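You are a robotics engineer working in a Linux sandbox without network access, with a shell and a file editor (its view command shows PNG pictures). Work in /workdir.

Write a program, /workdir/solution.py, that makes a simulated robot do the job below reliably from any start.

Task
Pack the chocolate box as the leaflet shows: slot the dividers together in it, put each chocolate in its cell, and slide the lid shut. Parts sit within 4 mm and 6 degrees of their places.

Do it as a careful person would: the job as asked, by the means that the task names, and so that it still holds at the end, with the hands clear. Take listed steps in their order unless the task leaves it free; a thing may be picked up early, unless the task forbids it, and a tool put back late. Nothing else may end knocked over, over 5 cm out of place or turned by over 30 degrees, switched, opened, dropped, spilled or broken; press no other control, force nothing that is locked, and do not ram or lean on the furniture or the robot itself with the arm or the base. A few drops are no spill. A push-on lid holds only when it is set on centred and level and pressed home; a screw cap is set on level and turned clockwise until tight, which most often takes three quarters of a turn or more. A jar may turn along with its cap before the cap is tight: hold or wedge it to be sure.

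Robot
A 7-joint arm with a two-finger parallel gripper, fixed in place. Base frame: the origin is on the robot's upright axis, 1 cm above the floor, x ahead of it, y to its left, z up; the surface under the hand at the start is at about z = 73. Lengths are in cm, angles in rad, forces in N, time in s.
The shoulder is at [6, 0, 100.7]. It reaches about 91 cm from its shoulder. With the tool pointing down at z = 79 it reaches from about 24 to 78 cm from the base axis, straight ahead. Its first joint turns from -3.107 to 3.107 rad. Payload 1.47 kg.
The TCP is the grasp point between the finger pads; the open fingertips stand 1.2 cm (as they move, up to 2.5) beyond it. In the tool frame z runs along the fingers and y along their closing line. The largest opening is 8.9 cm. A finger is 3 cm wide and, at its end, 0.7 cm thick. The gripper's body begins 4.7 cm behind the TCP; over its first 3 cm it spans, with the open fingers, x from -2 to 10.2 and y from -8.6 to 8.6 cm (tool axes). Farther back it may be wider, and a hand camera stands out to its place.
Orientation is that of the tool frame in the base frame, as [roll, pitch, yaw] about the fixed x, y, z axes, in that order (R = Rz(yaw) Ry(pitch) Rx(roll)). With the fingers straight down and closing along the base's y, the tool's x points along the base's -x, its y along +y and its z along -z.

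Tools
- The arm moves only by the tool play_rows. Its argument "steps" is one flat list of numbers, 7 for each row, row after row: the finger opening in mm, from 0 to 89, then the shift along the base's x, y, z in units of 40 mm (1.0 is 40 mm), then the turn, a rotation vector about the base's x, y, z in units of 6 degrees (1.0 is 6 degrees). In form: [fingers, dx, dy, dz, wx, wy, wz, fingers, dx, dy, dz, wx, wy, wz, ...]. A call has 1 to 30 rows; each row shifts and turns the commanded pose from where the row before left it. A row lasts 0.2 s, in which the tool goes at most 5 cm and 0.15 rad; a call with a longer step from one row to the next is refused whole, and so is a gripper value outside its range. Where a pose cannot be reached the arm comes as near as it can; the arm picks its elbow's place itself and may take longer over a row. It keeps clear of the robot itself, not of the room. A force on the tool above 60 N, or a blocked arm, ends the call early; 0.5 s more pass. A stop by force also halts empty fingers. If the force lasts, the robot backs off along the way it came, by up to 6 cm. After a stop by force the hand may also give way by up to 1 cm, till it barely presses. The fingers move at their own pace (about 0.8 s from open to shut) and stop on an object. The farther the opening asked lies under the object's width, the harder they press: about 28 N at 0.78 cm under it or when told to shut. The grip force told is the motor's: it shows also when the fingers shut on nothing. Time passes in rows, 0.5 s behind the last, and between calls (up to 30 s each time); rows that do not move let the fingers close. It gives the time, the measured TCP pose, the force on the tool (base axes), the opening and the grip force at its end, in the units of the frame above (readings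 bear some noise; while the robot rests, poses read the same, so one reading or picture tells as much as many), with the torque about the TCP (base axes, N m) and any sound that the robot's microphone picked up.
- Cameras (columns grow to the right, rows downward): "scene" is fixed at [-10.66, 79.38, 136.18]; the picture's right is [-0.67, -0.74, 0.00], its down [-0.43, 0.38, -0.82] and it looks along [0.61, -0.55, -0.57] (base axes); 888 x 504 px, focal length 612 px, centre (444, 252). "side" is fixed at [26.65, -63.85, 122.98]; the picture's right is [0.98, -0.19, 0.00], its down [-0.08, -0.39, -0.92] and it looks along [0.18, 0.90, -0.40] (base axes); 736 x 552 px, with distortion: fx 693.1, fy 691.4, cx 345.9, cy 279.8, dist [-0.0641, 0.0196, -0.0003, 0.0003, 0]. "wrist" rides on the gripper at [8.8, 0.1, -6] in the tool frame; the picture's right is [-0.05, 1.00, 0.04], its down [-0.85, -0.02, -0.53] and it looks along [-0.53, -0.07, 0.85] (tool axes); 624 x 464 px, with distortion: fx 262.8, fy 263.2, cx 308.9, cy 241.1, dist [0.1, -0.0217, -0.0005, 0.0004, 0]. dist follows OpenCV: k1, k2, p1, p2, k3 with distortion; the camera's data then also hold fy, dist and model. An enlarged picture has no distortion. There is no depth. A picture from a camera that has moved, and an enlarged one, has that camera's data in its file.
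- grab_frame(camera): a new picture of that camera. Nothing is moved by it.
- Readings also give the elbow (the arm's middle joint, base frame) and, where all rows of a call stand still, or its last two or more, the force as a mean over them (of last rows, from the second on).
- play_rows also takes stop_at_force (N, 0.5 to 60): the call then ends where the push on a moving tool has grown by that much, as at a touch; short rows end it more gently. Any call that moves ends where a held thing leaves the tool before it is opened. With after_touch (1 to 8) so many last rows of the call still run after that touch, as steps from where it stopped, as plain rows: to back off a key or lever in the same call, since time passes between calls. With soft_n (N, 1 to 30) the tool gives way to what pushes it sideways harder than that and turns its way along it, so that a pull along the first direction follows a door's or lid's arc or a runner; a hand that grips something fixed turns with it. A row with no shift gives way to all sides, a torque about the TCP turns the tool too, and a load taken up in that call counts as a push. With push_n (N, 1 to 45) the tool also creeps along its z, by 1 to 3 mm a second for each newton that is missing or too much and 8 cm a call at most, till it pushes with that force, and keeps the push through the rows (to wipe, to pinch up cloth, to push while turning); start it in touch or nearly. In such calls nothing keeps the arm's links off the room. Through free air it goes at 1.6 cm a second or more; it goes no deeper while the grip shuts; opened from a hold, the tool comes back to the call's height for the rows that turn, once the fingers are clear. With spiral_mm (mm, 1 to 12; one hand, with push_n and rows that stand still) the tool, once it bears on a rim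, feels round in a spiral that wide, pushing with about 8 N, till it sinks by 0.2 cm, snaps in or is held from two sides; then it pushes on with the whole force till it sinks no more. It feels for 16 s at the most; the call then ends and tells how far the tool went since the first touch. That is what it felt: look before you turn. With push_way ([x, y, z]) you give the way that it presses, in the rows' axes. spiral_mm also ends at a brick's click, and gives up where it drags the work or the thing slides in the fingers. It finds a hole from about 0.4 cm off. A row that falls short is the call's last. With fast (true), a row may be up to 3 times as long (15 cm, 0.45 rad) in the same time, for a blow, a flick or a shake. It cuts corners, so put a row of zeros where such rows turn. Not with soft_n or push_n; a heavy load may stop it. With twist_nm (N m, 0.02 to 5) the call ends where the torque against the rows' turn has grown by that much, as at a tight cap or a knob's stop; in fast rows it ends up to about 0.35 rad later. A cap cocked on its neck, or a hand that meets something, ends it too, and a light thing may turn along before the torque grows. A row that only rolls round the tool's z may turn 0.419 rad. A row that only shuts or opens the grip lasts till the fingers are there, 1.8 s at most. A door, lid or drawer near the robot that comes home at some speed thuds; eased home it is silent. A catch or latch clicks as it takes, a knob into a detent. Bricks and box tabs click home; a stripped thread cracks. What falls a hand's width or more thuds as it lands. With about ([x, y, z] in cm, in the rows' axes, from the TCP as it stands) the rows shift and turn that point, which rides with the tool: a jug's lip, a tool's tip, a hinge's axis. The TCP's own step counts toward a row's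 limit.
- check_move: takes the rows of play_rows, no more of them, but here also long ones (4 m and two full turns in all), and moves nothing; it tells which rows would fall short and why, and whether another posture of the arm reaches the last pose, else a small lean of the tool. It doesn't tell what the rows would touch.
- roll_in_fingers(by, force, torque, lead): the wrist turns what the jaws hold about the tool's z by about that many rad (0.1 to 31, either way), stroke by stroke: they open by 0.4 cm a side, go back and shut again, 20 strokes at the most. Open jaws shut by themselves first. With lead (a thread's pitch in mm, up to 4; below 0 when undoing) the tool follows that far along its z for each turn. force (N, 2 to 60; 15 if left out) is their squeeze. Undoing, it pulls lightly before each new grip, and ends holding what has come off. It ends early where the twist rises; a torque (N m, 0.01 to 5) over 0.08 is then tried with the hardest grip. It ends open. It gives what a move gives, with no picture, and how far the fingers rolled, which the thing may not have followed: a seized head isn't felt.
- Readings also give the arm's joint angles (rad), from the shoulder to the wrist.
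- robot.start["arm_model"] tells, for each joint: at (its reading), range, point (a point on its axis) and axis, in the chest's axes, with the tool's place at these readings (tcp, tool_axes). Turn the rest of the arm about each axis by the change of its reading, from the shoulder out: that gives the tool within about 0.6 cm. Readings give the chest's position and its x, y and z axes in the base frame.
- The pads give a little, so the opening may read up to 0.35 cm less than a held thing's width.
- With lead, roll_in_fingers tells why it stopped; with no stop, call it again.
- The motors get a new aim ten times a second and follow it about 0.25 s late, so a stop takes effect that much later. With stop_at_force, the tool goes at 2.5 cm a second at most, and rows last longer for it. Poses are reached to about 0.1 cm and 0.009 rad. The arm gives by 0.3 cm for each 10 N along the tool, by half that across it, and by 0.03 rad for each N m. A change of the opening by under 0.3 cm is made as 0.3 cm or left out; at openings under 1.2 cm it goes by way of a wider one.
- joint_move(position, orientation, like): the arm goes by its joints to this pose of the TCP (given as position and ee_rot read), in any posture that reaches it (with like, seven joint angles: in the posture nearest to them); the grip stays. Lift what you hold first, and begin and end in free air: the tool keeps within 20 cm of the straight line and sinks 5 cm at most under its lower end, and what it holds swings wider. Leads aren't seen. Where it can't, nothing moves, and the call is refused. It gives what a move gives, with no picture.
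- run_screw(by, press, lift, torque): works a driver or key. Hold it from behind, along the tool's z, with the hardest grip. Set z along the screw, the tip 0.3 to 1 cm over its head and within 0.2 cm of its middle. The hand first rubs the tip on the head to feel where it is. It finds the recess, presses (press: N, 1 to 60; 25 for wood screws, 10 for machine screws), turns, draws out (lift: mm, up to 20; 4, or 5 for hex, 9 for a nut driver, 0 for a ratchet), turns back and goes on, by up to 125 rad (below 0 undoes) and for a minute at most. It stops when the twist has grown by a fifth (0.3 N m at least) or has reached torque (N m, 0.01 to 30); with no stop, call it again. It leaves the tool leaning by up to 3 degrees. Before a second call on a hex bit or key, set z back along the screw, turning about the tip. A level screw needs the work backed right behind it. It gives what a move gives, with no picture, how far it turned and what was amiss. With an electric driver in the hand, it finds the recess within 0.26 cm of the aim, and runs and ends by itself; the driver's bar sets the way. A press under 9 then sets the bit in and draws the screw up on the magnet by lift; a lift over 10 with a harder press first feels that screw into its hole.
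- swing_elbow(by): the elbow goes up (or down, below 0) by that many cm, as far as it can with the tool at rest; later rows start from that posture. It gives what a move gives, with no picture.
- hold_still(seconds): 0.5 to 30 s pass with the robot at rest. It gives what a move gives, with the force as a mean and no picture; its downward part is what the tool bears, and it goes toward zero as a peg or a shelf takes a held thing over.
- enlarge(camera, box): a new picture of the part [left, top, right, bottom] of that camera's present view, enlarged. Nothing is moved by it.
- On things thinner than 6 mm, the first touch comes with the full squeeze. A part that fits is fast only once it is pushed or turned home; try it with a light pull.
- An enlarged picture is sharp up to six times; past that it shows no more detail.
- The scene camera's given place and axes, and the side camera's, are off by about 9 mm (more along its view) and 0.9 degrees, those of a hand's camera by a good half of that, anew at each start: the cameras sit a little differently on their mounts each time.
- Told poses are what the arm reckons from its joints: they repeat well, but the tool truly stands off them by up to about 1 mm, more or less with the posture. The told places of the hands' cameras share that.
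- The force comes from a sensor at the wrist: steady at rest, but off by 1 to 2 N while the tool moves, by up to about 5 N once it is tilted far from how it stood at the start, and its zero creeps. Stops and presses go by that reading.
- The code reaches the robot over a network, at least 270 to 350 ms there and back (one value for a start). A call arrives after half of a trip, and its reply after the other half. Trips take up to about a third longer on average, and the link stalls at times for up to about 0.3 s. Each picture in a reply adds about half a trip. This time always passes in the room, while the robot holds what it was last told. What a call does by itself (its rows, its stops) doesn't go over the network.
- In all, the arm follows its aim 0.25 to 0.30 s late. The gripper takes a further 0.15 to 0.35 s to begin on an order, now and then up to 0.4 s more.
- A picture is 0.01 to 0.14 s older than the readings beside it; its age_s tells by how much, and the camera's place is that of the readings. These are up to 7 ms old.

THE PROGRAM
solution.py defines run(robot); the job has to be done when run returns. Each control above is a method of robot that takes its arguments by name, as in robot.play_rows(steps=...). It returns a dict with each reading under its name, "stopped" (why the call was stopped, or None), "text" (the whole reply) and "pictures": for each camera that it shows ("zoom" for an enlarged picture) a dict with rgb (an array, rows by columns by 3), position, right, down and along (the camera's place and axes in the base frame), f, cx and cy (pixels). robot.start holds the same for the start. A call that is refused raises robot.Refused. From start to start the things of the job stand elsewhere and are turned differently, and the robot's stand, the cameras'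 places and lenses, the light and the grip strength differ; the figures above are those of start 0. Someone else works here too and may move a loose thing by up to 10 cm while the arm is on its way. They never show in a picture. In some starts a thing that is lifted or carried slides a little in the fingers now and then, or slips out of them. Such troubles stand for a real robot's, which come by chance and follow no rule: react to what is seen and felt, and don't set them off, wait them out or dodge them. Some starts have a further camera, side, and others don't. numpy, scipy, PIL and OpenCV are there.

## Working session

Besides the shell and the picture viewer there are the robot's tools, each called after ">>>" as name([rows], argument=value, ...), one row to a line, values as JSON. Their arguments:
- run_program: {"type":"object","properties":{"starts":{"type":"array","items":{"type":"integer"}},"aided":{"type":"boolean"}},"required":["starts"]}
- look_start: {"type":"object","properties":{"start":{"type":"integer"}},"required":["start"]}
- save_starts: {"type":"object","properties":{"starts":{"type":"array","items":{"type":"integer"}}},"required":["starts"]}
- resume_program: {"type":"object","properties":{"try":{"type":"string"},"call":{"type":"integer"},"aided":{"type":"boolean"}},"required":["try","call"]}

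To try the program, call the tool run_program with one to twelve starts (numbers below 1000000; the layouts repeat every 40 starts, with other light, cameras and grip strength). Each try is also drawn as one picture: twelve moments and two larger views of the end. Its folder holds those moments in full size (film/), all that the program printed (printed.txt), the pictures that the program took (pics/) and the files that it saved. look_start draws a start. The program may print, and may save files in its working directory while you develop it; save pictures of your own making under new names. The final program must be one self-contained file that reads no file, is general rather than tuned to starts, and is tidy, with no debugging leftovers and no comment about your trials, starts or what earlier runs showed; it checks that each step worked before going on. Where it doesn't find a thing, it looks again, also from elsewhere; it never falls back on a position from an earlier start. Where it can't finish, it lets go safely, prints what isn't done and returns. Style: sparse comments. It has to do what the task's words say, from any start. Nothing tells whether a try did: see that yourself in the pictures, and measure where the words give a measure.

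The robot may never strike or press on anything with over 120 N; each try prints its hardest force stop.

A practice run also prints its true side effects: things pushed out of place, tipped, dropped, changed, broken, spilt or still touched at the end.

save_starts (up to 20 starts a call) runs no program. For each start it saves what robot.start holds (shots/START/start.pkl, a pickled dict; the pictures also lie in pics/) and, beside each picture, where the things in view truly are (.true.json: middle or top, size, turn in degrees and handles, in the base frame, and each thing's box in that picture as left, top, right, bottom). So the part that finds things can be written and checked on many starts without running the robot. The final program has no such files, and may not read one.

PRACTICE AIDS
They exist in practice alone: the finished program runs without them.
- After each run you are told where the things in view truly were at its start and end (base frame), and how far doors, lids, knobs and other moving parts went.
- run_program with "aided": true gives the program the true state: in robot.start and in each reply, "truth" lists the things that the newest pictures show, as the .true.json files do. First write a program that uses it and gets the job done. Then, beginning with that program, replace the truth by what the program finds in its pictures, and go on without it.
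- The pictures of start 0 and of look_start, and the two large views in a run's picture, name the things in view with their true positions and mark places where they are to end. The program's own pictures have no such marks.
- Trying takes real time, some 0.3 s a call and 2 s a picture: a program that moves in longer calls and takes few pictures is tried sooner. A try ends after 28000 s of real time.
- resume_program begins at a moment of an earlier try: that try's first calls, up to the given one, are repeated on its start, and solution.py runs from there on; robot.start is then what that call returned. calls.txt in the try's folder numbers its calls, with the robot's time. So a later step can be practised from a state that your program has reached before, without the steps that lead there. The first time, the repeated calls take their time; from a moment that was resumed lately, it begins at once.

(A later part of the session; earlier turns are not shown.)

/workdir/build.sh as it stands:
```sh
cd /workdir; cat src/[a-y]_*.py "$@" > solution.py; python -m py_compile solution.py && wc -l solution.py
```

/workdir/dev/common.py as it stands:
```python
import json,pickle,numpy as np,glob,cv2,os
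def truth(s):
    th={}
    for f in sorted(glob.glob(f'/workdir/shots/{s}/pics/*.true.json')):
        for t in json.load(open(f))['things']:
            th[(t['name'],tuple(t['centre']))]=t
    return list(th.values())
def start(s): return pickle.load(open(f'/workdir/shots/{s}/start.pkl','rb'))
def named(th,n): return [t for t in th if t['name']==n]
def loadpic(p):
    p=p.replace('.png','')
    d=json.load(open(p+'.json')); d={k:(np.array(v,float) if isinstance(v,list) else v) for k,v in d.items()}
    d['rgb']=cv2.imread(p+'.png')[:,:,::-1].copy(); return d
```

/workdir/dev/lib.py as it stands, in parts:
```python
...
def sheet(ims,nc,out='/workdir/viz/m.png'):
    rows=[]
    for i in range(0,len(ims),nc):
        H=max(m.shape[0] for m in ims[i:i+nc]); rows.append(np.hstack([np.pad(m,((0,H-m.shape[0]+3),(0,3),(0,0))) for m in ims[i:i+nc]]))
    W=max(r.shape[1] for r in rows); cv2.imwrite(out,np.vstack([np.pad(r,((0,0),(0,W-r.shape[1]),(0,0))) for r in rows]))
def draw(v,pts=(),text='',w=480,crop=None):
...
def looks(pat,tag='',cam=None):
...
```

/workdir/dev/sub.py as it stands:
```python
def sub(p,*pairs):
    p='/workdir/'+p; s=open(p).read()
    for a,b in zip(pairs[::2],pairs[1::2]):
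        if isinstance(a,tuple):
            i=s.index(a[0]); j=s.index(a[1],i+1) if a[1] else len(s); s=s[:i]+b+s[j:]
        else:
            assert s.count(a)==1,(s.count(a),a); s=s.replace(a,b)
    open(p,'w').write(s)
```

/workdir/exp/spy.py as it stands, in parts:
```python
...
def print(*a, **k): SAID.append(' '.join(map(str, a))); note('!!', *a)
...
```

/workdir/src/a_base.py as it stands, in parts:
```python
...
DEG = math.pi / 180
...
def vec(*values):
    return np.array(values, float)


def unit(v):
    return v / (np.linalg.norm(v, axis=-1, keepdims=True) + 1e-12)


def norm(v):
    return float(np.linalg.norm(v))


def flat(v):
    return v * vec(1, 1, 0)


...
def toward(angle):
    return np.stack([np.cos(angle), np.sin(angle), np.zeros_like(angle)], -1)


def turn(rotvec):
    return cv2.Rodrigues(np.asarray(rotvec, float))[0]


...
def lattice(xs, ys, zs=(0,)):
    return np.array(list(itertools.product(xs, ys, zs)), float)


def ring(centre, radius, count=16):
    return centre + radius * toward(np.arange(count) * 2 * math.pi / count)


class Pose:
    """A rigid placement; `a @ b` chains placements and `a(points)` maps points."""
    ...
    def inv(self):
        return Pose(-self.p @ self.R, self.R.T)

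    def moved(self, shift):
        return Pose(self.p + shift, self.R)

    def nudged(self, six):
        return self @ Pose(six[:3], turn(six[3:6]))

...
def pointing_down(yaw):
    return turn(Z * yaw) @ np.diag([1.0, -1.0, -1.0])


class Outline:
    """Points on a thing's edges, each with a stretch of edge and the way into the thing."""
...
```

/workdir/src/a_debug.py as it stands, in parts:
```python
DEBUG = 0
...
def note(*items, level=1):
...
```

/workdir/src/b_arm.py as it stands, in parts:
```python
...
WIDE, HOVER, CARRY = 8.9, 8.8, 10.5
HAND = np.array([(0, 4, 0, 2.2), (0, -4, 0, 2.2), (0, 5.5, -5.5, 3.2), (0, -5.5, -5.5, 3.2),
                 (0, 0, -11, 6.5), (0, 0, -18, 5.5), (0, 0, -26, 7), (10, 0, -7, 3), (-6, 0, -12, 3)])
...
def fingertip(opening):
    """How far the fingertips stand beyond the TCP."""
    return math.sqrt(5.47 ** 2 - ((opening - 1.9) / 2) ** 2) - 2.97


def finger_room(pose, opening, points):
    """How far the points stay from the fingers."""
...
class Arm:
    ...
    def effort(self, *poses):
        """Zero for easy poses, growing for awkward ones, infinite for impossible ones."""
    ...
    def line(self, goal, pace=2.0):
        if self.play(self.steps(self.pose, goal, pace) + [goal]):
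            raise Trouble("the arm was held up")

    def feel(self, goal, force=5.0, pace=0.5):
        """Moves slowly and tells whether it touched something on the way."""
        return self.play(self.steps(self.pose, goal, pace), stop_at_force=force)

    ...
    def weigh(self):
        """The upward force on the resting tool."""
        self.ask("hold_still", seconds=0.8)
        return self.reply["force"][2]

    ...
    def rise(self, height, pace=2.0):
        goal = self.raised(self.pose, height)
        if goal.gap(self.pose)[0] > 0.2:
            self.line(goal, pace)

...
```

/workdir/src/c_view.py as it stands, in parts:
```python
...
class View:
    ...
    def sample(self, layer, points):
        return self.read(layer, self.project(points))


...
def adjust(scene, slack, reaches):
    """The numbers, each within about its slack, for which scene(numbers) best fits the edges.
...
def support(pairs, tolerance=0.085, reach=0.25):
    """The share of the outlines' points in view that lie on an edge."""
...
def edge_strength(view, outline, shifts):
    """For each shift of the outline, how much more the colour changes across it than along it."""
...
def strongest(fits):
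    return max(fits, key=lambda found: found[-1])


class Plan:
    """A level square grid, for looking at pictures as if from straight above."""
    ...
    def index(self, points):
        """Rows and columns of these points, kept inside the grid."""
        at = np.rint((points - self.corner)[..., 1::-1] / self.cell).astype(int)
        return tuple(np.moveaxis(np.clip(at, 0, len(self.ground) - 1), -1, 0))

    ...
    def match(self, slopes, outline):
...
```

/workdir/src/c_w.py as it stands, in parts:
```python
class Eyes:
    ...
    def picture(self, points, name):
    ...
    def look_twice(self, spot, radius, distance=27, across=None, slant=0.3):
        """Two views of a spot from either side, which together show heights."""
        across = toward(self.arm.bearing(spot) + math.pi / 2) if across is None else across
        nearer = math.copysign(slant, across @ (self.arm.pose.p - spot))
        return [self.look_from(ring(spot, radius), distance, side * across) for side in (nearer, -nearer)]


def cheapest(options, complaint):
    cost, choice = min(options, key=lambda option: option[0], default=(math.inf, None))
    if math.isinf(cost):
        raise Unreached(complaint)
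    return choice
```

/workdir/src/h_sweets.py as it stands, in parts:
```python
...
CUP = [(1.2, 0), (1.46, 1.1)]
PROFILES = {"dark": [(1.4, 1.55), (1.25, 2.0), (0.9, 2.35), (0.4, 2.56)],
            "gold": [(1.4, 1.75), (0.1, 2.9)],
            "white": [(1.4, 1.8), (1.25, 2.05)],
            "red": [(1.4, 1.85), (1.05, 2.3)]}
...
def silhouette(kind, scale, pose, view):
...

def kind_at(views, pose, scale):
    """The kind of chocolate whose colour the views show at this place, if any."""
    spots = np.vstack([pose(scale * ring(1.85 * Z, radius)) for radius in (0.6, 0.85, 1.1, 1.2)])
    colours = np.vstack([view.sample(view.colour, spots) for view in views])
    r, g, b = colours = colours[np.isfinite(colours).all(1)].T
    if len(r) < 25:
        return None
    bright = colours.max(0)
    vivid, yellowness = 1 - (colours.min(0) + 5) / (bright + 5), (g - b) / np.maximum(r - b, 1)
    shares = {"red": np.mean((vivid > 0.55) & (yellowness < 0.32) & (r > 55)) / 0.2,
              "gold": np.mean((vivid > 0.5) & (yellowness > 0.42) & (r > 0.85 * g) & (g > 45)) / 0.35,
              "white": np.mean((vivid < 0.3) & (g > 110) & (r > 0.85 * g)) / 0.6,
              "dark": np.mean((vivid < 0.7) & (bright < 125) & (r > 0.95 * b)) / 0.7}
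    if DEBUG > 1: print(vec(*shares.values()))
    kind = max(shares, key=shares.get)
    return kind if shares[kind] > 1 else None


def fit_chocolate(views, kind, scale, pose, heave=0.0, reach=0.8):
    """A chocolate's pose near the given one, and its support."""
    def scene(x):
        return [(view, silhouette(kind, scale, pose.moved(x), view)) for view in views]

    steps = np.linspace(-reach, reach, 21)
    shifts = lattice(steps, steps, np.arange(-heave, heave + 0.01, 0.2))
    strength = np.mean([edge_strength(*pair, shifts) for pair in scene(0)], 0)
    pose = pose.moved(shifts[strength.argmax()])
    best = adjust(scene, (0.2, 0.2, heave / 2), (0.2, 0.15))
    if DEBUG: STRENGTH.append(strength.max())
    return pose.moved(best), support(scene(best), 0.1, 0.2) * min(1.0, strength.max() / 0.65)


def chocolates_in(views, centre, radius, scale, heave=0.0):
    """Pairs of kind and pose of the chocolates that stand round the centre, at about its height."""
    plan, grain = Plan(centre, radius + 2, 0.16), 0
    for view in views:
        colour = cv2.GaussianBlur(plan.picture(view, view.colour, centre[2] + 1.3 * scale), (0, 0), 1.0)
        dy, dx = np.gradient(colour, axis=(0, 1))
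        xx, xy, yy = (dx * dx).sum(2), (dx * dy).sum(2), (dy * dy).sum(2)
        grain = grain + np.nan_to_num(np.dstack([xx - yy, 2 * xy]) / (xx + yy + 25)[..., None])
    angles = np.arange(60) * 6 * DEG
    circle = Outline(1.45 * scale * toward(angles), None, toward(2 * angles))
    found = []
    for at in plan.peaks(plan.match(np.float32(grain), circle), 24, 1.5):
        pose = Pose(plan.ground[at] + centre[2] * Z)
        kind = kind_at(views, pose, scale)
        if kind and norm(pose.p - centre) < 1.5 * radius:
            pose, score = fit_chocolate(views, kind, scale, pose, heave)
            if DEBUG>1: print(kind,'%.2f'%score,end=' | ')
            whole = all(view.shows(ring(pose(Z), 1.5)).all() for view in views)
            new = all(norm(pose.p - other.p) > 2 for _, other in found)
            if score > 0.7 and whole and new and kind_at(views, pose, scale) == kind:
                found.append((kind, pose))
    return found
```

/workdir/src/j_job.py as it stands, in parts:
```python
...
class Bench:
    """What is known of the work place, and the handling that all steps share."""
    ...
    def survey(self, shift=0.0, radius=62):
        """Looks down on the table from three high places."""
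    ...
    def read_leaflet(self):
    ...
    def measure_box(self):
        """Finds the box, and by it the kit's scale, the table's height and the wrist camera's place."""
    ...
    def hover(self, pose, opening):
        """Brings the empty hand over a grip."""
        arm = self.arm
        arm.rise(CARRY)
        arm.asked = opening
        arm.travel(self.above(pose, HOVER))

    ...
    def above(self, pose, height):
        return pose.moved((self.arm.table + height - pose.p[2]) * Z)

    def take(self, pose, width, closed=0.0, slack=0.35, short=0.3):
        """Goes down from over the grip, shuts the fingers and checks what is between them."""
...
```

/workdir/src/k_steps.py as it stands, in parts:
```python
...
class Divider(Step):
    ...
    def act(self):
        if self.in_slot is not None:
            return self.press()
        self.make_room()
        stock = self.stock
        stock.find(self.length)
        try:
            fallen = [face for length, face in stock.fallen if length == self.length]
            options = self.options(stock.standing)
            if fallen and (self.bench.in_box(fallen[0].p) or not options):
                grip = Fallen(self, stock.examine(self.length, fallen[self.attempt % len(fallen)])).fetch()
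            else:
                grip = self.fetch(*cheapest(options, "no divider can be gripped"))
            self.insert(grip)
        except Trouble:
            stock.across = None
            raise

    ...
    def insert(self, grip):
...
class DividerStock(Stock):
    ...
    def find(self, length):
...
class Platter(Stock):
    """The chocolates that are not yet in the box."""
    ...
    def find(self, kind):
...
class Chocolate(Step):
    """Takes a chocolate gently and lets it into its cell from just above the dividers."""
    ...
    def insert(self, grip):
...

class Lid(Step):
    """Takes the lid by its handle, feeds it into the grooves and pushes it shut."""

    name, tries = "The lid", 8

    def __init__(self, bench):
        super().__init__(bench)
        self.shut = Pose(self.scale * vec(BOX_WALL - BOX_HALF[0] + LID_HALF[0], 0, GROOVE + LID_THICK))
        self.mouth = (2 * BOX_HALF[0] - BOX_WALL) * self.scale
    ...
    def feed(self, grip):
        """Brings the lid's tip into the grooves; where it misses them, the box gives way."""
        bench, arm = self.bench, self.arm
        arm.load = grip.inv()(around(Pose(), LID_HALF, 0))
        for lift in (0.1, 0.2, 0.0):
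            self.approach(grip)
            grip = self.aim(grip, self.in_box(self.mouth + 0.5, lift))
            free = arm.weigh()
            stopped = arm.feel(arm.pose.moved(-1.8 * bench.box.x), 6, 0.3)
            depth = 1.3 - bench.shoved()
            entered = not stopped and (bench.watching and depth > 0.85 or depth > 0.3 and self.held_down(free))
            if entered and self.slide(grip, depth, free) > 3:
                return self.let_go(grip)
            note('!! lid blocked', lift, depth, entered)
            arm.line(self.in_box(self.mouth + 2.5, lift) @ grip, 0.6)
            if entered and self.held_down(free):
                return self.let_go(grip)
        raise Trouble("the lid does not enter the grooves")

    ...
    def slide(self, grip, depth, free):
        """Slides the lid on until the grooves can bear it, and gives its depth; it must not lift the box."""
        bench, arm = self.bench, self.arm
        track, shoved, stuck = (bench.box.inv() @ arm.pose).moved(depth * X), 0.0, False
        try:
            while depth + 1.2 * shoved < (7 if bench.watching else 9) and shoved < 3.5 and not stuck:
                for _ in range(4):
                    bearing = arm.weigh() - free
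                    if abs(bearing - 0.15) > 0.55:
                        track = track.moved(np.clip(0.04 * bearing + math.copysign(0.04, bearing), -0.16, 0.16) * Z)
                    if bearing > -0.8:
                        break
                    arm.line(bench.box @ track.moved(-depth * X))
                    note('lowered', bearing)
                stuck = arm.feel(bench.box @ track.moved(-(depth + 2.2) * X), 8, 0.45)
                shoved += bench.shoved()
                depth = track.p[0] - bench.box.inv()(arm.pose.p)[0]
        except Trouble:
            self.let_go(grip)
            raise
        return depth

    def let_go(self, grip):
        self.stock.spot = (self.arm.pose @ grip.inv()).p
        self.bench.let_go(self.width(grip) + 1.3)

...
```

```bash
cd /workdir && for d in runs/050*; do echo $d; sed -n '/ lid grip/,$p' $d/notes.txt | grep -v -E 'aligned|in hand| tip [-0-9]|hover|took| at \[' | cut -d' ' -f2- | sed -E 's/ \[([-0-9.]+) [^]]* [^]]*\]/ \1/; s/(shoved [^ ]* [^ ]*) .*/\1/' | tr '\n' '|' | cut -c1-900; echo; done
```

```text
runs/050_start149
lid grip 1.18 0.000 0 6.30|box 0.96 0.05|tip error 0.19|slid [-0.02 -0.018]|shoved 0.70 -0.59|lifted 0.25 -0.80|lowered -0.90|shoved 0.75 -1.96|shoved 0.76 -2.17|!! lid blocked 0.10 0.71 True|lifted 0.25 0.50|lifted 0.50 -0.20|lifted 0.75 -0.20|box 0.86 -0.012|tip error 0.10|slid [0.02 0.03]|shoved 0.96 -0.96|lifted 0.25 -0.90|lowered -0.80|shoved 0.86 -1.49|lowered -1.00|lowered -0.90|shoved 0.97 -0.06|shoved 0.95 -0.64|box 1.00 0.019|lid at 0.000 0.10|lid 0.92|pushed -1.20 None|box 1.00 0.63|lid at 0.96 -0.07|!! LID OK|

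runs/050_start155
lid grip 4.74 25.00 0 5.59|box 1.00 0.02|tip error 0.08|slid [0.002 0.016]|shoved 0.89 -0.75|lifted 0.25 -0.90|lifted 0.50 -0.70|shoved 0.98 -0.27|shoved 0.97 -0.86|shoved 0.98 -0.35|box 1.00 0.004|lid at 1.00 12.17|pushed 0.80 None|box 1.00 -0.83|lid at 1.00 0.03|!! LID OK|

runs/050_start20
lid grip 4.89 30.00 0 1.14|box 0.85 -0.04|tip error 0.018|slid [0.03 0.03]|shoved 0.71 -0.73|lifted 0.25 -1.00|shoved 0.84 -1.71|shoved 0.84 -1.61|shoved 0.96 -1.51|!! lid blocked 0.10 0.57 True|lifted 0.25 -0.10|lifted 0.50 -0.10|lifted 0.75 -0.10|box 0.90 0.21|!! The lid: the lid does not sit right in the fingers.|box 1.00 -0.010|lid at 0.000 0.10|lid 0.80|box 0.94 0.004|moving box 2.00 -0.07 0.70|box 0.96 -0.04|box 0.99 0.07|lid grip 4.89 30.00 0 0.84|box 0.82 -0.02|tip error 0.08|slid [0.04 0.04]|shoved 0.87 -1.05|!! lid blocked 0.10 0.25 False|box 0.87 -0.008|tip error 0.03|slid [0.05 0.06]|shoved 0.96 -1.17|!! lid blocked 0.20 0.13 False|box 0.83 -0.013|tip error 0.04|slid [0.07 0.03]|shoved 0.76 -0.005|shoved 0.96 -0.011|shoved 0.93 -0.04|shoved 0.90 -0.04|box 1.00 0.05|lid at 1.00 10.58|pushed 0.20 None|box 1.00 -0.43|lid at 0.97 0.005|!! LID OK|

runs/050_start40
lid grip 4.97 15.00 0 4.93|box 0.94 0.008|tip error 0.40|slid [-0.13 -0.18]|tip error 0.54|slid [-0.24 -0.27]|tip error 0.56|slid [-0.017 -0.02]|shoved 0.68 -0.19|shoved 0.93 -0.49|lowered -1.10|shoved 0.90 -0.42|shoved 0.89 -1.86|box 1.00 0.007|lid at 0.98 14.35|pushed -0.60 None|box 1.00 0.50|lid at 0.96 -0.07|!! LID OK|

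runs/050_start43
lid grip 1.13 15.00 0 3.49|box 0.88 0.03|tip error 0.08|slid [-0.002 -0.003]|shoved 0.86 -0.10|shoved 0.96 -0.018|shoved 0.95 -0.03|shoved 0.93 -0.018|box 1.00 0.010|lid at 1.00 10.05|pushed -0.50 None|box 1.00 0.62|lid at 0.96 -0.03|!! LID OK|

runs/050_start50
lid grip 1.18 10.00 0 0.76|!! The lid: the part slipped out of the fingers.|box 1.00 0.04|lid at 0.000 0.08|lid 0.97|lid grip 1.18 10.00 -3 0.42|box 0.78 -0.06|tip error 0.13|slid [-0.04 -0.06]|shoved 0.87 -0.04|shoved 0.96 -0.11|shoved 0.94 -0.10|shoved 0.93 -0.12|box 1.00 0.04|lid at 1.00 10.93|pushed 0.10 None|box 1.00 -0.12|lid at 1.00 0.018|!! LID OK|

runs/050_start55
lid grip 1.17 0.000 0 0.68|box 0.77 0.06|tip error 0.08|slid [0.05 0.05]|shoved 0.70 -0.60|lifted 0.25 -1.70|shoved 0.97 -0.36|shoved 0.97 -0.05|shoved 0.97 -0.08|box 1.00 -0.14|lid at 1.00 11.35|pushed 0.000 None|box 1.00 0.006|lid at 1.00 0.04|!! LID OK|
```

```bash
cd /workdir && python - <<'E'
import sys; sys.path.insert(0,'dev')
from sub import sub
sub('src/k_steps.py','for lift in (0.1, 0.2, 0.0):','for lift in (0.03, 0.13, -0.06):',
('        track, shoved, stuck =','        except Trouble:\n            self.let_go(grip)'),
'''        track, shoved, stuck = (bench.box.inv() @ arm.pose).moved(depth * X), 0.0, False
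        way = ENTRY - depth
        try:
            while depth + 1.2 * min(shoved, 2) < (7 if bench.watching else 9) and shoved < 3.5 and not stuck:
                wanted, least = (0.8, 0.25) if way > 0.5 else (0.15, -0.8)
                for _ in range(4):
                    bearing = arm.weigh() - free
                    error = bearing - wanted
                    if abs(error) > 0.55:
                        track = track.moved(np.clip(0.04 * error + math.copysign(0.045, error), -0.16, 0.16) * Z)
                    if bearing > least:
                        break
                    arm.line(bench.box @ track.moved(-depth * X))
                    note('lowered', bearing)
                note('bearing', bearing)
                stuck = arm.feel(bench.box @ track.moved(-(depth + 2.2) * X), 8, 0.45)
                way = bench.shoved()
                depth, shoved = track.p[0] - bench.box.inv()(arm.pose.p)[0], shoved + way
''',
'''arm.pose.moved(-1.8 * bench.box.x), 6, 0.3)
            depth = 1.3 - bench.shoved()''','''arm.pose.moved(-(0.5 + ENTRY) * bench.box.x), 6, 0.3)
            depth = ENTRY - bench.shoved()''',
'''class Lid(Step):''','''ENTRY = 1.3  # how deep the first stroke takes the lid's tip


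class Lid(Step):''')
E
cat > exp/tip.py <<'E'


def run(robot):
    """Tips chocolates on purpose and takes pictures of them."""
    bench = Bench(robot); arm = bench.arm
    bench.survey(); bench.read_leaflet(); bench.measure_box()
    platter = Platter(bench); rng = np.random.default_rng(int(bench.box.p[0] * 100))
    sweets = platter.find('red'); middle = platter.spot
    for n, (kind, part) in enumerate(sweets):
        try:
            c = Chocolate(bench, platter, bench.kinds.index(kind))
            others = np.vstack([ring(p(Z), 1.5) for _, p in sweets if p is not part])
            options = []
            for yaw in np.arange(24) * 15 * DEG:
                a, b = (Pose(part.p + 1.6 * Z - R[:, 2] * fingertip(c.width), R) for R in (pointing_down(yaw) @ turn(Y * l * DEG) for l in (-20, 55)))
                b = b.moved(rng.uniform(1.2, 5) * Z)
                options.append((arm.effort(a, b, bench.above(a, HOVER), bench.above(b, HOVER)) - min(1, finger_room(a, c.width + 0.8, others)), (a, b)))
            a, b = cheapest(options, 'no')
            bench.hover(a, c.width + 0.8); bench.take(a, c.width, c.width - 0.4)
            arm.rise(HOVER, 1.0); arm.line(bench.above(b, HOVER)); arm.line(b, 1.0); bench.let_go(c.width + 1)
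        except Trouble as t:
            print(kind, t); bench.let_go(4)
        arm.rise(CARRY)
    arm.asked = WIDE
    for across in (X, Y): bench.eyes.look_twice(middle, 17, 29, across)
    bench.survey()
    print('done')
E
cd dev; OMP_NUM_THREADS=1 python - <<'E'
from lib import *
for l in (-35,-30,-25,-20,45,55,60,65):
    R=pointing_down(0.)@turn(Y*l*DEG); p=Pose(1.4*Z-R[:,2]*fingertip(2.7),R); print(l,R[:,2],(p(HAND[2:,:3])[:,2]-HAND[2:,3]).round(1))
E
cd ..; bash build.sh exp/tip.py exp/spy.py
```

```text
-35 [-0.574  0.    -0.819] [ 4.7  4.7  5.9 12.7 17.7  0.4 13.7]
-30 [-0.5    0.    -0.866] [ 5.1  5.1  6.6 13.6 19.1  1.6 13.9]
-25 [-0.423  0.    -0.906] [ 5.4  5.4  7.1 14.5 20.2  2.8 14.1]
-20 [-0.342  0.    -0.94 ] [ 5.7  5.7  7.6 15.1 21.2  3.9 14.1]
45 [ 0.707  0.    -0.707] [ 3.8  3.8  4.4 10.4 14.5 12.2  4.4]
55 [ 0.819  0.    -0.574] [ 2.8  2.8  2.6  7.6 10.7 12.   1.8]
60 [ 0.866  0.    -0.5  ] [ 2.2  2.2  1.6  6.1  8.6 11.8  0.4]
65 [ 0.906  0.    -0.423] [ 1.6  1.6  0.6  4.6  6.4 11.5 -0.9]
2293 solution.py
```

>>> run_program(starts=[150,51,8], aided=true)

```text
start 150: the program ran to its end; ended at 239 s after 110 calls; force stops 0; side effects: none; picture: runs/051_start150/film.png
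truly, at the start (base frame, cm): chocolate box middle [38.1, 39.6, 75.8], turned 7.0 degrees; long divider middle [8.5, 55.9, 75.5], turned 37.0 degrees; short divider middle [9.2, 52.7, 75.5], turned -151.0 degrees; short divider middle [10.1, 50.5, 75.5], turned -149.0 degrees; short divider middle [12.0, 47.2, 75.5], turned -149.0 degrees; dark chocolate truffle middle [48.9, 16.1, 75.4], turned 171.0 degrees; gold foil praline middle [49.0, 21.1, 75.6], turned 39.0 degrees; white chocolate praline middle [60.6, 7.7, 75.2], turned -59.0 degrees; red foil praline middle [44.7, 16.0, 75.3], turned -88.0 degrees; white chocolate praline middle [50.6, 9.9, 75.2], turned -79.0 degrees; red foil praline middle [57.3, 12.1, 75.3], turned 121.0 degrees; dark chocolate truffle middle [53.4, 18.1, 75.4], turned -180.0 degrees; gold foil praline middle [52.6, 4.1, 75.6], turned 169.0 degrees; sliding lid middle [64.4, 31.8, 75.7], turned 26.0 degrees; divider block middle [9.1, 52.1, 74.2], turned -59.0 degrees; chocolate box leaflet middle [52.3, 63.5, 87.1], turned -46.0 degrees
truly, at the end (base frame, cm): chocolate box middle [38.1, 39.7, 75.8], turned 7.0 degrees; long divider middle [8.5, 55.9, 75.5], turned 37.0 degrees; short divider middle [9.2, 52.7, 75.5], turned -151.0 degrees; short divider middle [10.1, 50.5, 75.5], turned -149.0 degrees; short divider middle [12.0, 47.2, 75.5], turned -149.0 degrees; dark chocolate truffle middle [48.7, 16.1, 75.4], turned 169.0 degrees; gold foil praline middle [49.2, 23.3, 75.3], turned -15.0 degrees; white chocolate praline middle [60.4, 6.9, 75.5], turned -10.0 degrees; red foil praline middle [44.9, 15.8, 75.5], turned -130.0 degrees; white chocolate praline middle [50.7, 10.2, 75.5], turned 16.0 degrees; red foil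 praline middle [56.7, 13.9, 75.3], turned 108.0 degrees; dark chocolate truffle middle [53.3, 18.1, 75.4], turned -178.0 degrees; gold foil praline middle [52.2, 6.4, 75.6], turned 147.0 degrees; sliding lid middle [64.4, 31.8, 75.7], turned 26.0 degrees; divider block middle [9.1, 52.1, 74.2], turned -59.0 degrees
2 troubles; done

start 51: the program ran to its end; ended at 239 s after 109 calls; force stops 0; side effects: cb red0 broken; cb cream1 was dropped, not set down; picture: runs/051_start51/film.png
truly, at the start (base frame, cm): chocolate box middle [51.6, 42.6, 75.8], turned 84.0 degrees; long divider middle [31.5, 61.6, 75.5], turned 17.0 degrees; short divider middle [35.7, 59.5, 75.5], turned -166.0 degrees; short divider middle [34.1, 56.7, 75.5], turned -160.0 degrees; short divider middle [34.3, 54.5, 75.5], turned -154.0 degrees; dark chocolate truffle middle [62.7, 4.0, 75.4], turned -128.0 degrees; gold foil praline middle [68.9, 8.6, 75.5], turned 134.0 degrees; white chocolate praline middle [57.4, 15.5, 75.1], turned -69.0 degrees; red foil praline middle [54.0, 17.9, 75.2], turned 32.0 degrees; white chocolate praline middle [58.7, 9.7, 75.1], turned 34.0 degrees; red foil praline middle [60.0, 19.2, 75.2], turned -155.0 degrees; dark chocolate truffle middle [56.8, 23.7, 75.4], turned -129.0 degrees; gold foil praline middle [63.5, 14.1, 75.5], turned -86.0 degrees; sliding lid middle [77.1, 19.2, 75.8], turned 137.0 degrees
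truly, at the end (base frame, cm): chocolate box middle [51.6, 42.6, 75.8], turned 84.0 degrees; long divider middle [31.5, 61.6, 75.5], turned 17.0 degrees; short divider middle [35.7, 59.5, 75.5], turned -166.0 degrees; short divider middle [34.1, 56.7, 75.5], turned -160.0 degrees; short divider middle [34.3, 54.5, 75.5], turned -154.0 degrees; dark chocolate truffle middle [62.5, 3.9, 75.4], turned -128.0 degrees; gold foil praline middle [68.7, 8.4, 75.5], turned 138.0 degrees; white chocolate praline middle [55.9, 14.0, 75.4], turned -104.0 degrees; red foil praline middle [53.8, 18.1, 75.2], turned 33.0 degrees; white chocolate praline middle [58.6, 10.5, 75.1], turned 32.0 degrees; red foil praline middle [59.7, 19.3, 75.4], turned -180.0 degrees; dark chocolate truffle middle [56.7, 23.5, 75.4], turned -129.0 degrees; gold foil praline middle [63.4, 14.2, 75.5], turned -88.0 degrees; sliding lid middle [77.1, 19.2, 75.8], turned 137.0 degrees; divider block middle [33.5, 58.4, 74.3], turned -70.0 degrees
5 troubles; done

start 8: the program ran to its end; ended at 250 s after 110 calls; force stops 0; side effects: none; picture: runs/051_start8/film.png
truly, at the start (base frame, cm): chocolate box middle [24.9, 54.3, 76.7], turned 21.0 degrees; long divider middle [-2.5, 70.1, 76.3], turned 47.0 degrees; short divider middle [-1.5, 68.2, 76.3], turned -136.0 degrees; short divider middle [0.1, 66.4, 76.3], turned -136.0 degrees; short divider middle [4.3, 61.2, 76.3], turned -133.0 degrees; dark chocolate truffle middle [37.3, 29.9, 76.2], turned 104.0 degrees; gold foil praline middle [49.4, 23.8, 76.4], turned -28.0 degrees; white chocolate praline middle [41.5, 26.5, 76.0], turned 149.0 degrees; red foil praline middle [54.4, 19.2, 76.1], turned -111.0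 degrees; white chocolate praline middle [56.6, 22.8, 76.0], turned -174.0 degrees; red foil praline middle [46.5, 30.8, 76.1], turned 107.0 degrees; dark chocolate truffle middle [42.2, 36.8, 76.2], turned 8.0 degrees; gold foil praline middle [53.4, 26.9, 76.4], turned 84.0 degrees; sliding lid middle [59.6, 47.0, 76.5], turned -75.0 degrees; divider block middle [-0.2, 66.9, 75.1], turned -46.0 degrees
truly, at the end (base frame, cm): chocolate box middle [24.5, 54.3, 76.7], turned 21.0 degrees; long divider middle [-2.5, 70.1, 76.3], turned 47.0 degrees; short divider middle [-1.5, 68.2, 76.3], turned -136.0 degrees; short divider middle [0.1, 66.4, 76.3], turned -136.0 degrees; short divider middle [4.3, 61.2, 76.3], turned -133.0 degrees; dark chocolate truffle middle [37.7, 30.4, 76.3], turned 68.0 degrees; gold foil praline middle [48.0, 24.9, 76.1], turned 101.0 degrees; white chocolate praline middle [43.2, 25.2, 76.0], turned 142.0 degrees; red foil praline middle [53.4, 20.1, 76.3], turned -165.0 degrees; white chocolate praline middle [56.0, 23.9, 76.0], turned -174.0 degrees; red foil praline middle [51.1, 27.6, 76.1], turned 106.0 degrees; dark chocolate truffle middle [42.1, 36.8, 76.3], turned 35.0 degrees; gold foil praline middle [54.6, 26.2, 76.1], turned 9.0 degrees; sliding lid middle [59.6, 47.0, 76.5], turned -75.0 degrees; divider block middle [-0.2, 66.9, 75.1], turned -46.0 degrees
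2 troubles; done
```

```bash
cd /workdir/dev && export OMP_NUM_THREADS=1 OPENBLAS_NUM_THREADS=1 && grep -h '!!' ../runs/051*/notes.txt; cat > t_tip0.py <<'E'
from lib import *
ims=[]
for d in sorted(glob.glob('/workdir/runs/051*')):
    Ls=list(looks(d.split('/')[-1],'look_twice'))[-4:]
    C=pickle.load(open(d+'/calls.pkl','rb')); T={}
    for c in C[Ls[0].call-1:]:
        for t in c.get('truth',[]):
            if 'praline' in t['name'] or 'truffle' in t['name']: T[tuple(t['centre'])]=t
    for t in T.values(): print(t['name'][:5],t['centre'][:2],round(t['centre'][2]-Ls[0].table,1),t.get('tilt'),t['size'])
    ims+=[draw(l.view,[],l.call,520) for l in Ls[:2]]
sheet(ims[::2]+ims[1::2],3)
E
python t_tip0.py
```

```text
#42 !! dark the part slipped out of the fingers
#58 !! gold the part slipped out of the fingers
#110 !! done
#38 !! dark the fingers did not get hold of the part
#46 !! gold the fingers did not get hold of the part
#63 !! red the part slipped out of the fingers
#68 !! gold the fingers did not get hold of the part
#84 !! dark the fingers did not get hold of the part
#109 !! done
#50 !! red the fingers did not get hold of the part
#75 !! dark the part slipped out of the fingers
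#110 !! done
dark  [48.7, 16.1] 1.9 0 [2.9, 2.8, 2.6]
gold  [49.2, 23.3] 1.8 129 [2.9, 2.8, 2.9]
white [60.4, 6.9] 2.0 94 [2.9, 2.8, 2.1]
red f [44.9, 15.8] 2.0 79 [2.9, 2.8, 2.3]
white [50.7, 10.2] 2.0 94 [2.9, 2.8, 2.1]
red f [56.7, 13.9] 1.8 0 [2.9, 2.8, 2.3]
dark  [53.3, 18.1] 1.9 0 [2.9, 2.8, 2.6]
gold  [52.2, 6.4] 2.1 79 [2.9, 2.8, 2.9]
dark  [62.5, 3.9] 1.8 0 [2.8, 2.7, 2.5]
gold  [68.7, 8.4] 1.9 0 [2.8, 2.7, 2.8]
white [55.9, 14.0] 1.8 79 [2.8, 2.7, 2.0]
red f [53.8, 18.1] 1.6 0 [2.8, 2.7, 2.2]
white [58.6, 10.5] 1.5 0 [2.8, 2.7, 2.0]
red f [59.7, 19.3] 1.8 79 [2.8, 2.7, 2.2]
dark  [56.7, 23.5] 1.8 0 [2.8, 2.7, 2.5]
gold  [63.4, 14.2] 1.9 0 [2.8, 2.7, 2.8]
dark  [37.7, 30.4] 1.9 79 [2.8, 2.7, 2.5]
gold  [48.0, 24.9] 1.7 129 [2.8, 2.7, 2.8]
white [43.2, 25.2] 1.6 0 [2.8, 2.7, 2.0]
red f [53.4, 20.1] 1.9 95 [2.8, 2.7, 2.2]
white [56.0, 23.9] 1.6 0 [2.8, 2.7, 2.0]
red f [51.1, 27.6] 1.7 0 [2.8, 2.7, 2.2]
dark  [42.1, 36.8] 1.9 79 [2.8, 2.7, 2.5]
gold  [54.6, 26.2] 1.7 129 [2.8, 2.7, 2.8]
```

View /workdir/viz/m.png

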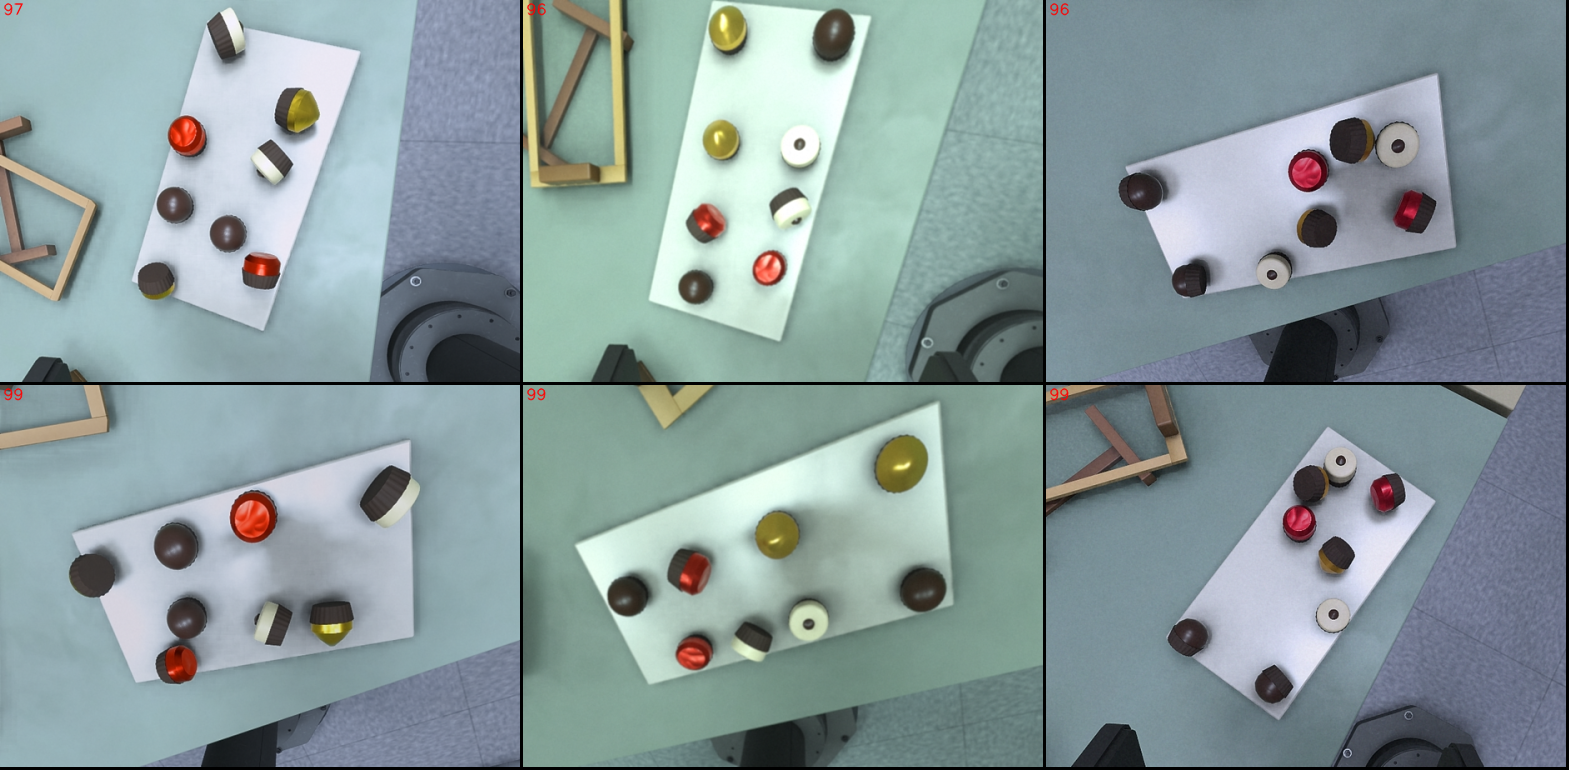

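```bash
cd /workdir && python - <<'E'
import sys; sys.path.insert(0,'dev')
from sub import sub
sub('src/h_sweets.py',
('def kind_at(','def fit_chocolate'),
'''def colour_shares(colours):
    """For each kind, the share of the colours that could be its own; 1 is just enough."""
    r, g, b = colours = colours[np.isfinite(colours).all(1)].T
    if len(r) < 25:
        return dict.fromkeys(PROFILES, 0.0)
    bright = colours.max(0)
    vivid, yellowness = 1 - (colours.min(0) + 5) / (bright + 5), (g - b) / np.maximum(r - b, 1)
    return {"red": np.mean((vivid > 0.55) & (yellowness < 0.32) & (r > 55)) / 0.2,
            "gold": np.mean((vivid > 0.5) & (yellowness > 0.42) & (r > 0.85 * g) & (g > 45)) / 0.35,
            "white": np.mean((vivid < 0.3) & (g > 110) & (r > 0.85 * g)) / 0.6,
            "dark": np.mean((vivid < 0.7) & (bright < 125) & (r > 0.95 * b)) / 0.7}


def kind_at(views, pose, scale):
    """The kind of standing chocolate whose colour the views show at this place, if any."""
    spots = np.vstack([pose(scale * ring(1.85 * Z, radius)) for radius in (0.6, 0.85, 1.1, 1.2)])
    shares = colour_shares(np.vstack([view.sample(view.colour, spots) for view in views]))
    kind = max(shares, key=shares.get)
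    return kind if shares[kind] > 1 else None


''',
('def chocolates_in','        kind = kind_at(views, pose, scale)\n        if kind and'),
'''def round_things(views, centre, radius, scale):
    """Poses on the centre's level under the round things of a chocolate's size, the clearest first."""
    plan, grain = Plan(centre, radius + 2, 0.16), 0
    for view in views:
        colour = cv2.GaussianBlur(plan.picture(view, view.colour, centre[2] + 1.3 * scale), (0, 0), 1.0)
        dy, dx = np.gradient(colour, axis=(0, 1))
        xx, xy, yy = (dx * dx).sum(2), (dx * dy).sum(2), (dy * dy).sum(2)
        grain = grain + np.nan_to_num(np.dstack([xx - yy, 2 * xy]) / (xx + yy + 25)[..., None])
    angles = np.arange(60) * 6 * DEG
    circle = Outline(1.45 * scale * toward(angles), None, toward(2 * angles))
    peaks = plan.peaks(plan.match(np.float32(grain), circle), 24, 1.5)
    return [Pose(plan.ground[at] + centre[2] * Z) for at in peaks]


def chocolates_in(views, centre, radius, scale, heave=0.0):
    """Pairs of kind and pose of the chocolates that stand round the centre, at about its height."""
    found = []
    for pose in round_things(views, centre, radius, scale):
''',
'''                found.append((kind, pose))
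    return found
''','''                found.append((kind, pose))
    return found


def skin(views, profile, scale, pose):
    """The colours of the body with this profile, where it faces the cameras."""
    radial, points, normals = ring(0, 1, 20), [], []
    for (low, high), share in itertools.product(itertools.pairwise(np.array(profile)), (0.3, 0.7)):
        radius, height = low + share * (high - low)
        outward, upward = unit(high - low)[::-1] * (1, -1)
        points.append(pose(scale * (radius * radial + height * Z)))
        normals.append((outward * radial + upward * Z) @ pose.R.T)
    points, normals = np.vstack(points), np.vstack(normals)
    return np.vstack([view.sample(view.colour, points)[(unit(view.pose.p - points) * normals).sum(1) > 0.25]
                      for view in views])


def likeness(views, kind, scale, pose):
    """Near 1 where the views show a dark cup and a top of the kind's colour."""
    cup = colour_shares(skin(views, [(0, 0)] + CUP, scale, pose))["dark"] * 0.7
    top = colour_shares(skin(views, [(1.4, 1.2)] + PROFILES[kind] + [(0, PROFILES[kind][-1][1])], scale, pose))
    return cup * top[kind] * {"red": 0.2, "gold": 0.35, "white": 0.6, "dark": 0.7}[kind]


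def fit_tumbled(views, kind, scale, middle):
    """The pose of a chocolate that may lie any way up about this middle, and its support."""
    def scene(x):
        return [(view, silhouette(kind, scale, guess.nudged(x) @ foot, view)) for view in views]

    foot, steps, guesses, fits = Pose(-scale * PROFILES[kind][-1][1] / 2 * Z), np.arange(-3, 4) * 0.13, [], []
    shifts = lattice(steps, steps, (-0.6, -0.3, 0, 0.3))
    sides = [degrees * DEG * way for degrees in (79, 94, 129) for way in ring(0, 1, 18)]
    for angles in [0 * X, math.pi * X] + sides:
        guess = Pose(middle, turn(angles))
        strength = np.mean([edge_strength(*pair, shifts) for pair in scene(np.zeros(6))], 0)
        guess = guess.moved(shifts[strength.argmax()])
        guesses.append((strength.max() + likeness(views, kind, scale, guess @ foot), guess))
    for _, guess in sorted(guesses, key=lambda pair: -pair[0])[:8]:
        best = adjust(scene, (0.2, 0.2, 0.2, *[0.15 * math.sin(guess.tilt)] * 2, 0), (0.25, 0.2, 0.15))
        strength = np.mean([edge_strength(*pair, lattice((0,), (0,))) for pair in scene(best)])
        pose = guess.nudged(best) @ foot
        if DEBUG: pose.info = strength, support(scene(best), 0.05, 0.2), likeness(views, kind, scale, pose)
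        fits.append((pose, strength * likeness(views, kind, scale, pose) ** 0.5))
    return strongest(fits)
''')
E
cd dev; cat > t_tip.py <<'E'
from lib import *
import lib; lib.DEBUG=1
ims=[]
for d in sorted(glob.glob('/workdir/runs/051*')):
    Ls=list(looks(d.split('/')[-1],'look_twice'))[-4:]; V=[l.view for l in Ls]; s=Ls[0].scale
    T={tuple(t['centre']):t for l in Ls for t in l.truth if 'praline' in t['name'] or 'truffle' in t['name']}
    c=flat(np.mean(list(T),0))+(Ls[0].table+.6*s)*Z
    R=round_things(V,c,18,s)
    for t in T.values():
        i=int(np.argmin([norm(flat(p.p-t['centre'])) for p in R])); p=R[i]; kind=t['name'].split()[0]; t0=time.time()
        F={k:fit_tumbled(V,k,s,p.p+1.3*s*Z) for k in PROFILES}; pose,score=F[kind]
        print(kind,t.get('tilt'),'rank',i,'%.2f'%norm(flat(p.p-t['centre'])),'| tilt %d score %.2f'%(math.acos(np.clip(pose.z[2],-1,1))/DEG,score),vec(*pose.info).round(2),'err',(pose(s*PROFILES[kind][-1][1]/2*Z)-t['centre']).round(1),'other',' '.join('%s %.2f'%(k[0],F[k][1]) for k in F if k!=kind),'%.1fs'%((time.time()-t0)/4))
        if t.get('tilt'): ims.append(draw(V[0],[silhouette(kind,s,pose,V[0]).points,pose(lattice((0,),(0,),(2,2.5,3,3.5)))],kind,240,ring(pose.p+Z,3.5)))
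sheet(ims,6)
E
OMP_NUM_THREADS=1 OPENBLAS_NUM_THREADS=1 python t_tip.py
```

```text
dark 0 rank 2 0.05 | tilt 96 score 0.67 [0.78 0.62 0.74] err [-0.1 -0.1 -0.3] other g 0.00 w 0.57 r 0.00 0.5s
gold 129 rank 4 0.20 | tilt 128 score 0.62 [0.92 0.88 0.45] err [-0.1 -0.  -0. ] other d 0.80 w 0.51 r 0.00 0.5s
white 94 rank 7 0.54 | tilt 91 score 0.71 [0.71 0.75 1.  ] err [-0.1  0.   0.1] other d 0.37 g 0.00 r 0.00 0.6s
red 79 rank 3 0.10 | tilt 79 score 0.89 [0.91 0.84 0.95] err [-0.1 -0.   0. ] other d 0.34 g 0.00 w 0.23 0.6s
white 94 rank 6 0.23 | tilt 84 score 0.52 [0.56 0.48 0.88] err [-0.1 -0.  -0. ] other d 0.28 g 0.00 r 0.00 0.6s
red 0 rank 0 0.08 | tilt 92 score 0.40 [0.76 0.41 0.27] err [-0.1 -0.  -0.4] other d 0.16 g 0.00 w 0.10 0.6s
dark 0 rank 1 0.20 | tilt 80 score 0.72 [0.8  0.39 0.82] err [ 0.   0.1 -0.3] other g 0.00 w 0.59 r 0.00 0.6s
gold 79 rank 5 0.38 | tilt 80 score 0.64 [0.78 0.72 0.66] err [-0.1  0.  -0. ] other d 0.41 w 0.29 r 0.00 0.6s
dark 0 rank 4 0.38 | tilt 180 score 0.94 [0.95 0.66 0.98] err [-0.1  0.2 -0.3] other g 0.00 w 0.66 r 0.00 0.6s
gold 0 rank 5 0.15 | tilt 80 score 0.47 [0.73 0.43 0.42] err [ 0.1  0.2 -0.6] other d 0.50 w 0.45 r 0.00 0.6s
white 79 rank 7 0.15 | tilt 79 score 0.66 [0.67 0.73 0.95] err [-0.1  0.1  0.3] other d 0.33 g 0.00 r 0.00 0.6s
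red 0 rank 2 0.14 | tilt 92 score 0.40 [0.66 0.47 0.37] err [-0.1  0.1  0.2] other d 0.22 g 0.00 w 0.25 0.6s
white 0 rank 6 0.29 | tilt 98 score 0.30 [0.73 0.38 0.17] err [-0.1  0.1  0.2] other d 0.12 g 0.00 r 0.00 0.6s
red 79 rank 1 0.17 | tilt 87 score 0.74 [0.83 0.47 0.81] err [-0.1  0.1  0.1] other d 0.37 g 0.00 w 0.32 0.6s
dark 0 rank 3 0.07 | tilt 180 score 0.88 [0.96 0.71 0.84] err [-0.1  0.1 -0.3] other g 0.00 w 0.68 r 0.00 0.6s
gold 0 rank 0 0.17 | tilt 95 score 0.44 [0.76 0.48 0.34] err [-0.1  0.4 -0.5] other d 0.36 w 0.44 r 0.00 0.6s
dark 79 rank 4 0.15 | tilt 88 score 0.79 [0.85 0.85 0.86] err [ 0.  -0.1 -0.1] other g 0.00 w 0.37 r 0.00 0.6s
gold 129 rank 0 0.36 | tilt 129 score 0.73 [0.89 0.85 0.66] err [ 0. -0. -0.] other d 0.81 w 0.39 r 0.00 0.6s
white 0 rank 7 0.25 | tilt 98 score 0.44 [0.71 0.57 0.38] err [ 0.1 -0.1  0.1] other d 0.17 g 0.00 r 0.00 0.6s
red 95 rank 3 0.29 | tilt 95 score 0.80 [0.83 0.84 0.94] err [ 0.1 -0.1 -0. ] other d 0.49 g 0.00 w 0.25 0.6s
white 0 rank 6 0.34 | tilt 98 score 0.37 [0.62 0.55 0.35] err [ 0.1  0.1 -0. ] other d 0.39 g 0.12 r 0.00 0.6s
red 0 rank 1 0.08 | tilt 93 score 0.41 [0.75 0.38 0.29] err [ 0.1  0.  -0.3] other d 0.27 g 0.00 w 0.13 0.6s
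dark 79 rank 2 0.29 | tilt 81 score 0.87 [0.91 0.91 0.91] err [-0. -0. -0.] other g 0.00 w 0.38 r 0.00 0.6s
gold 129 rank 5 0.38 | tilt 129 score 0.63 [0.85 0.94 0.55] err [ 0. -0. -0.] other d 0.79 w 0.48 r 0.00 0.6s
```

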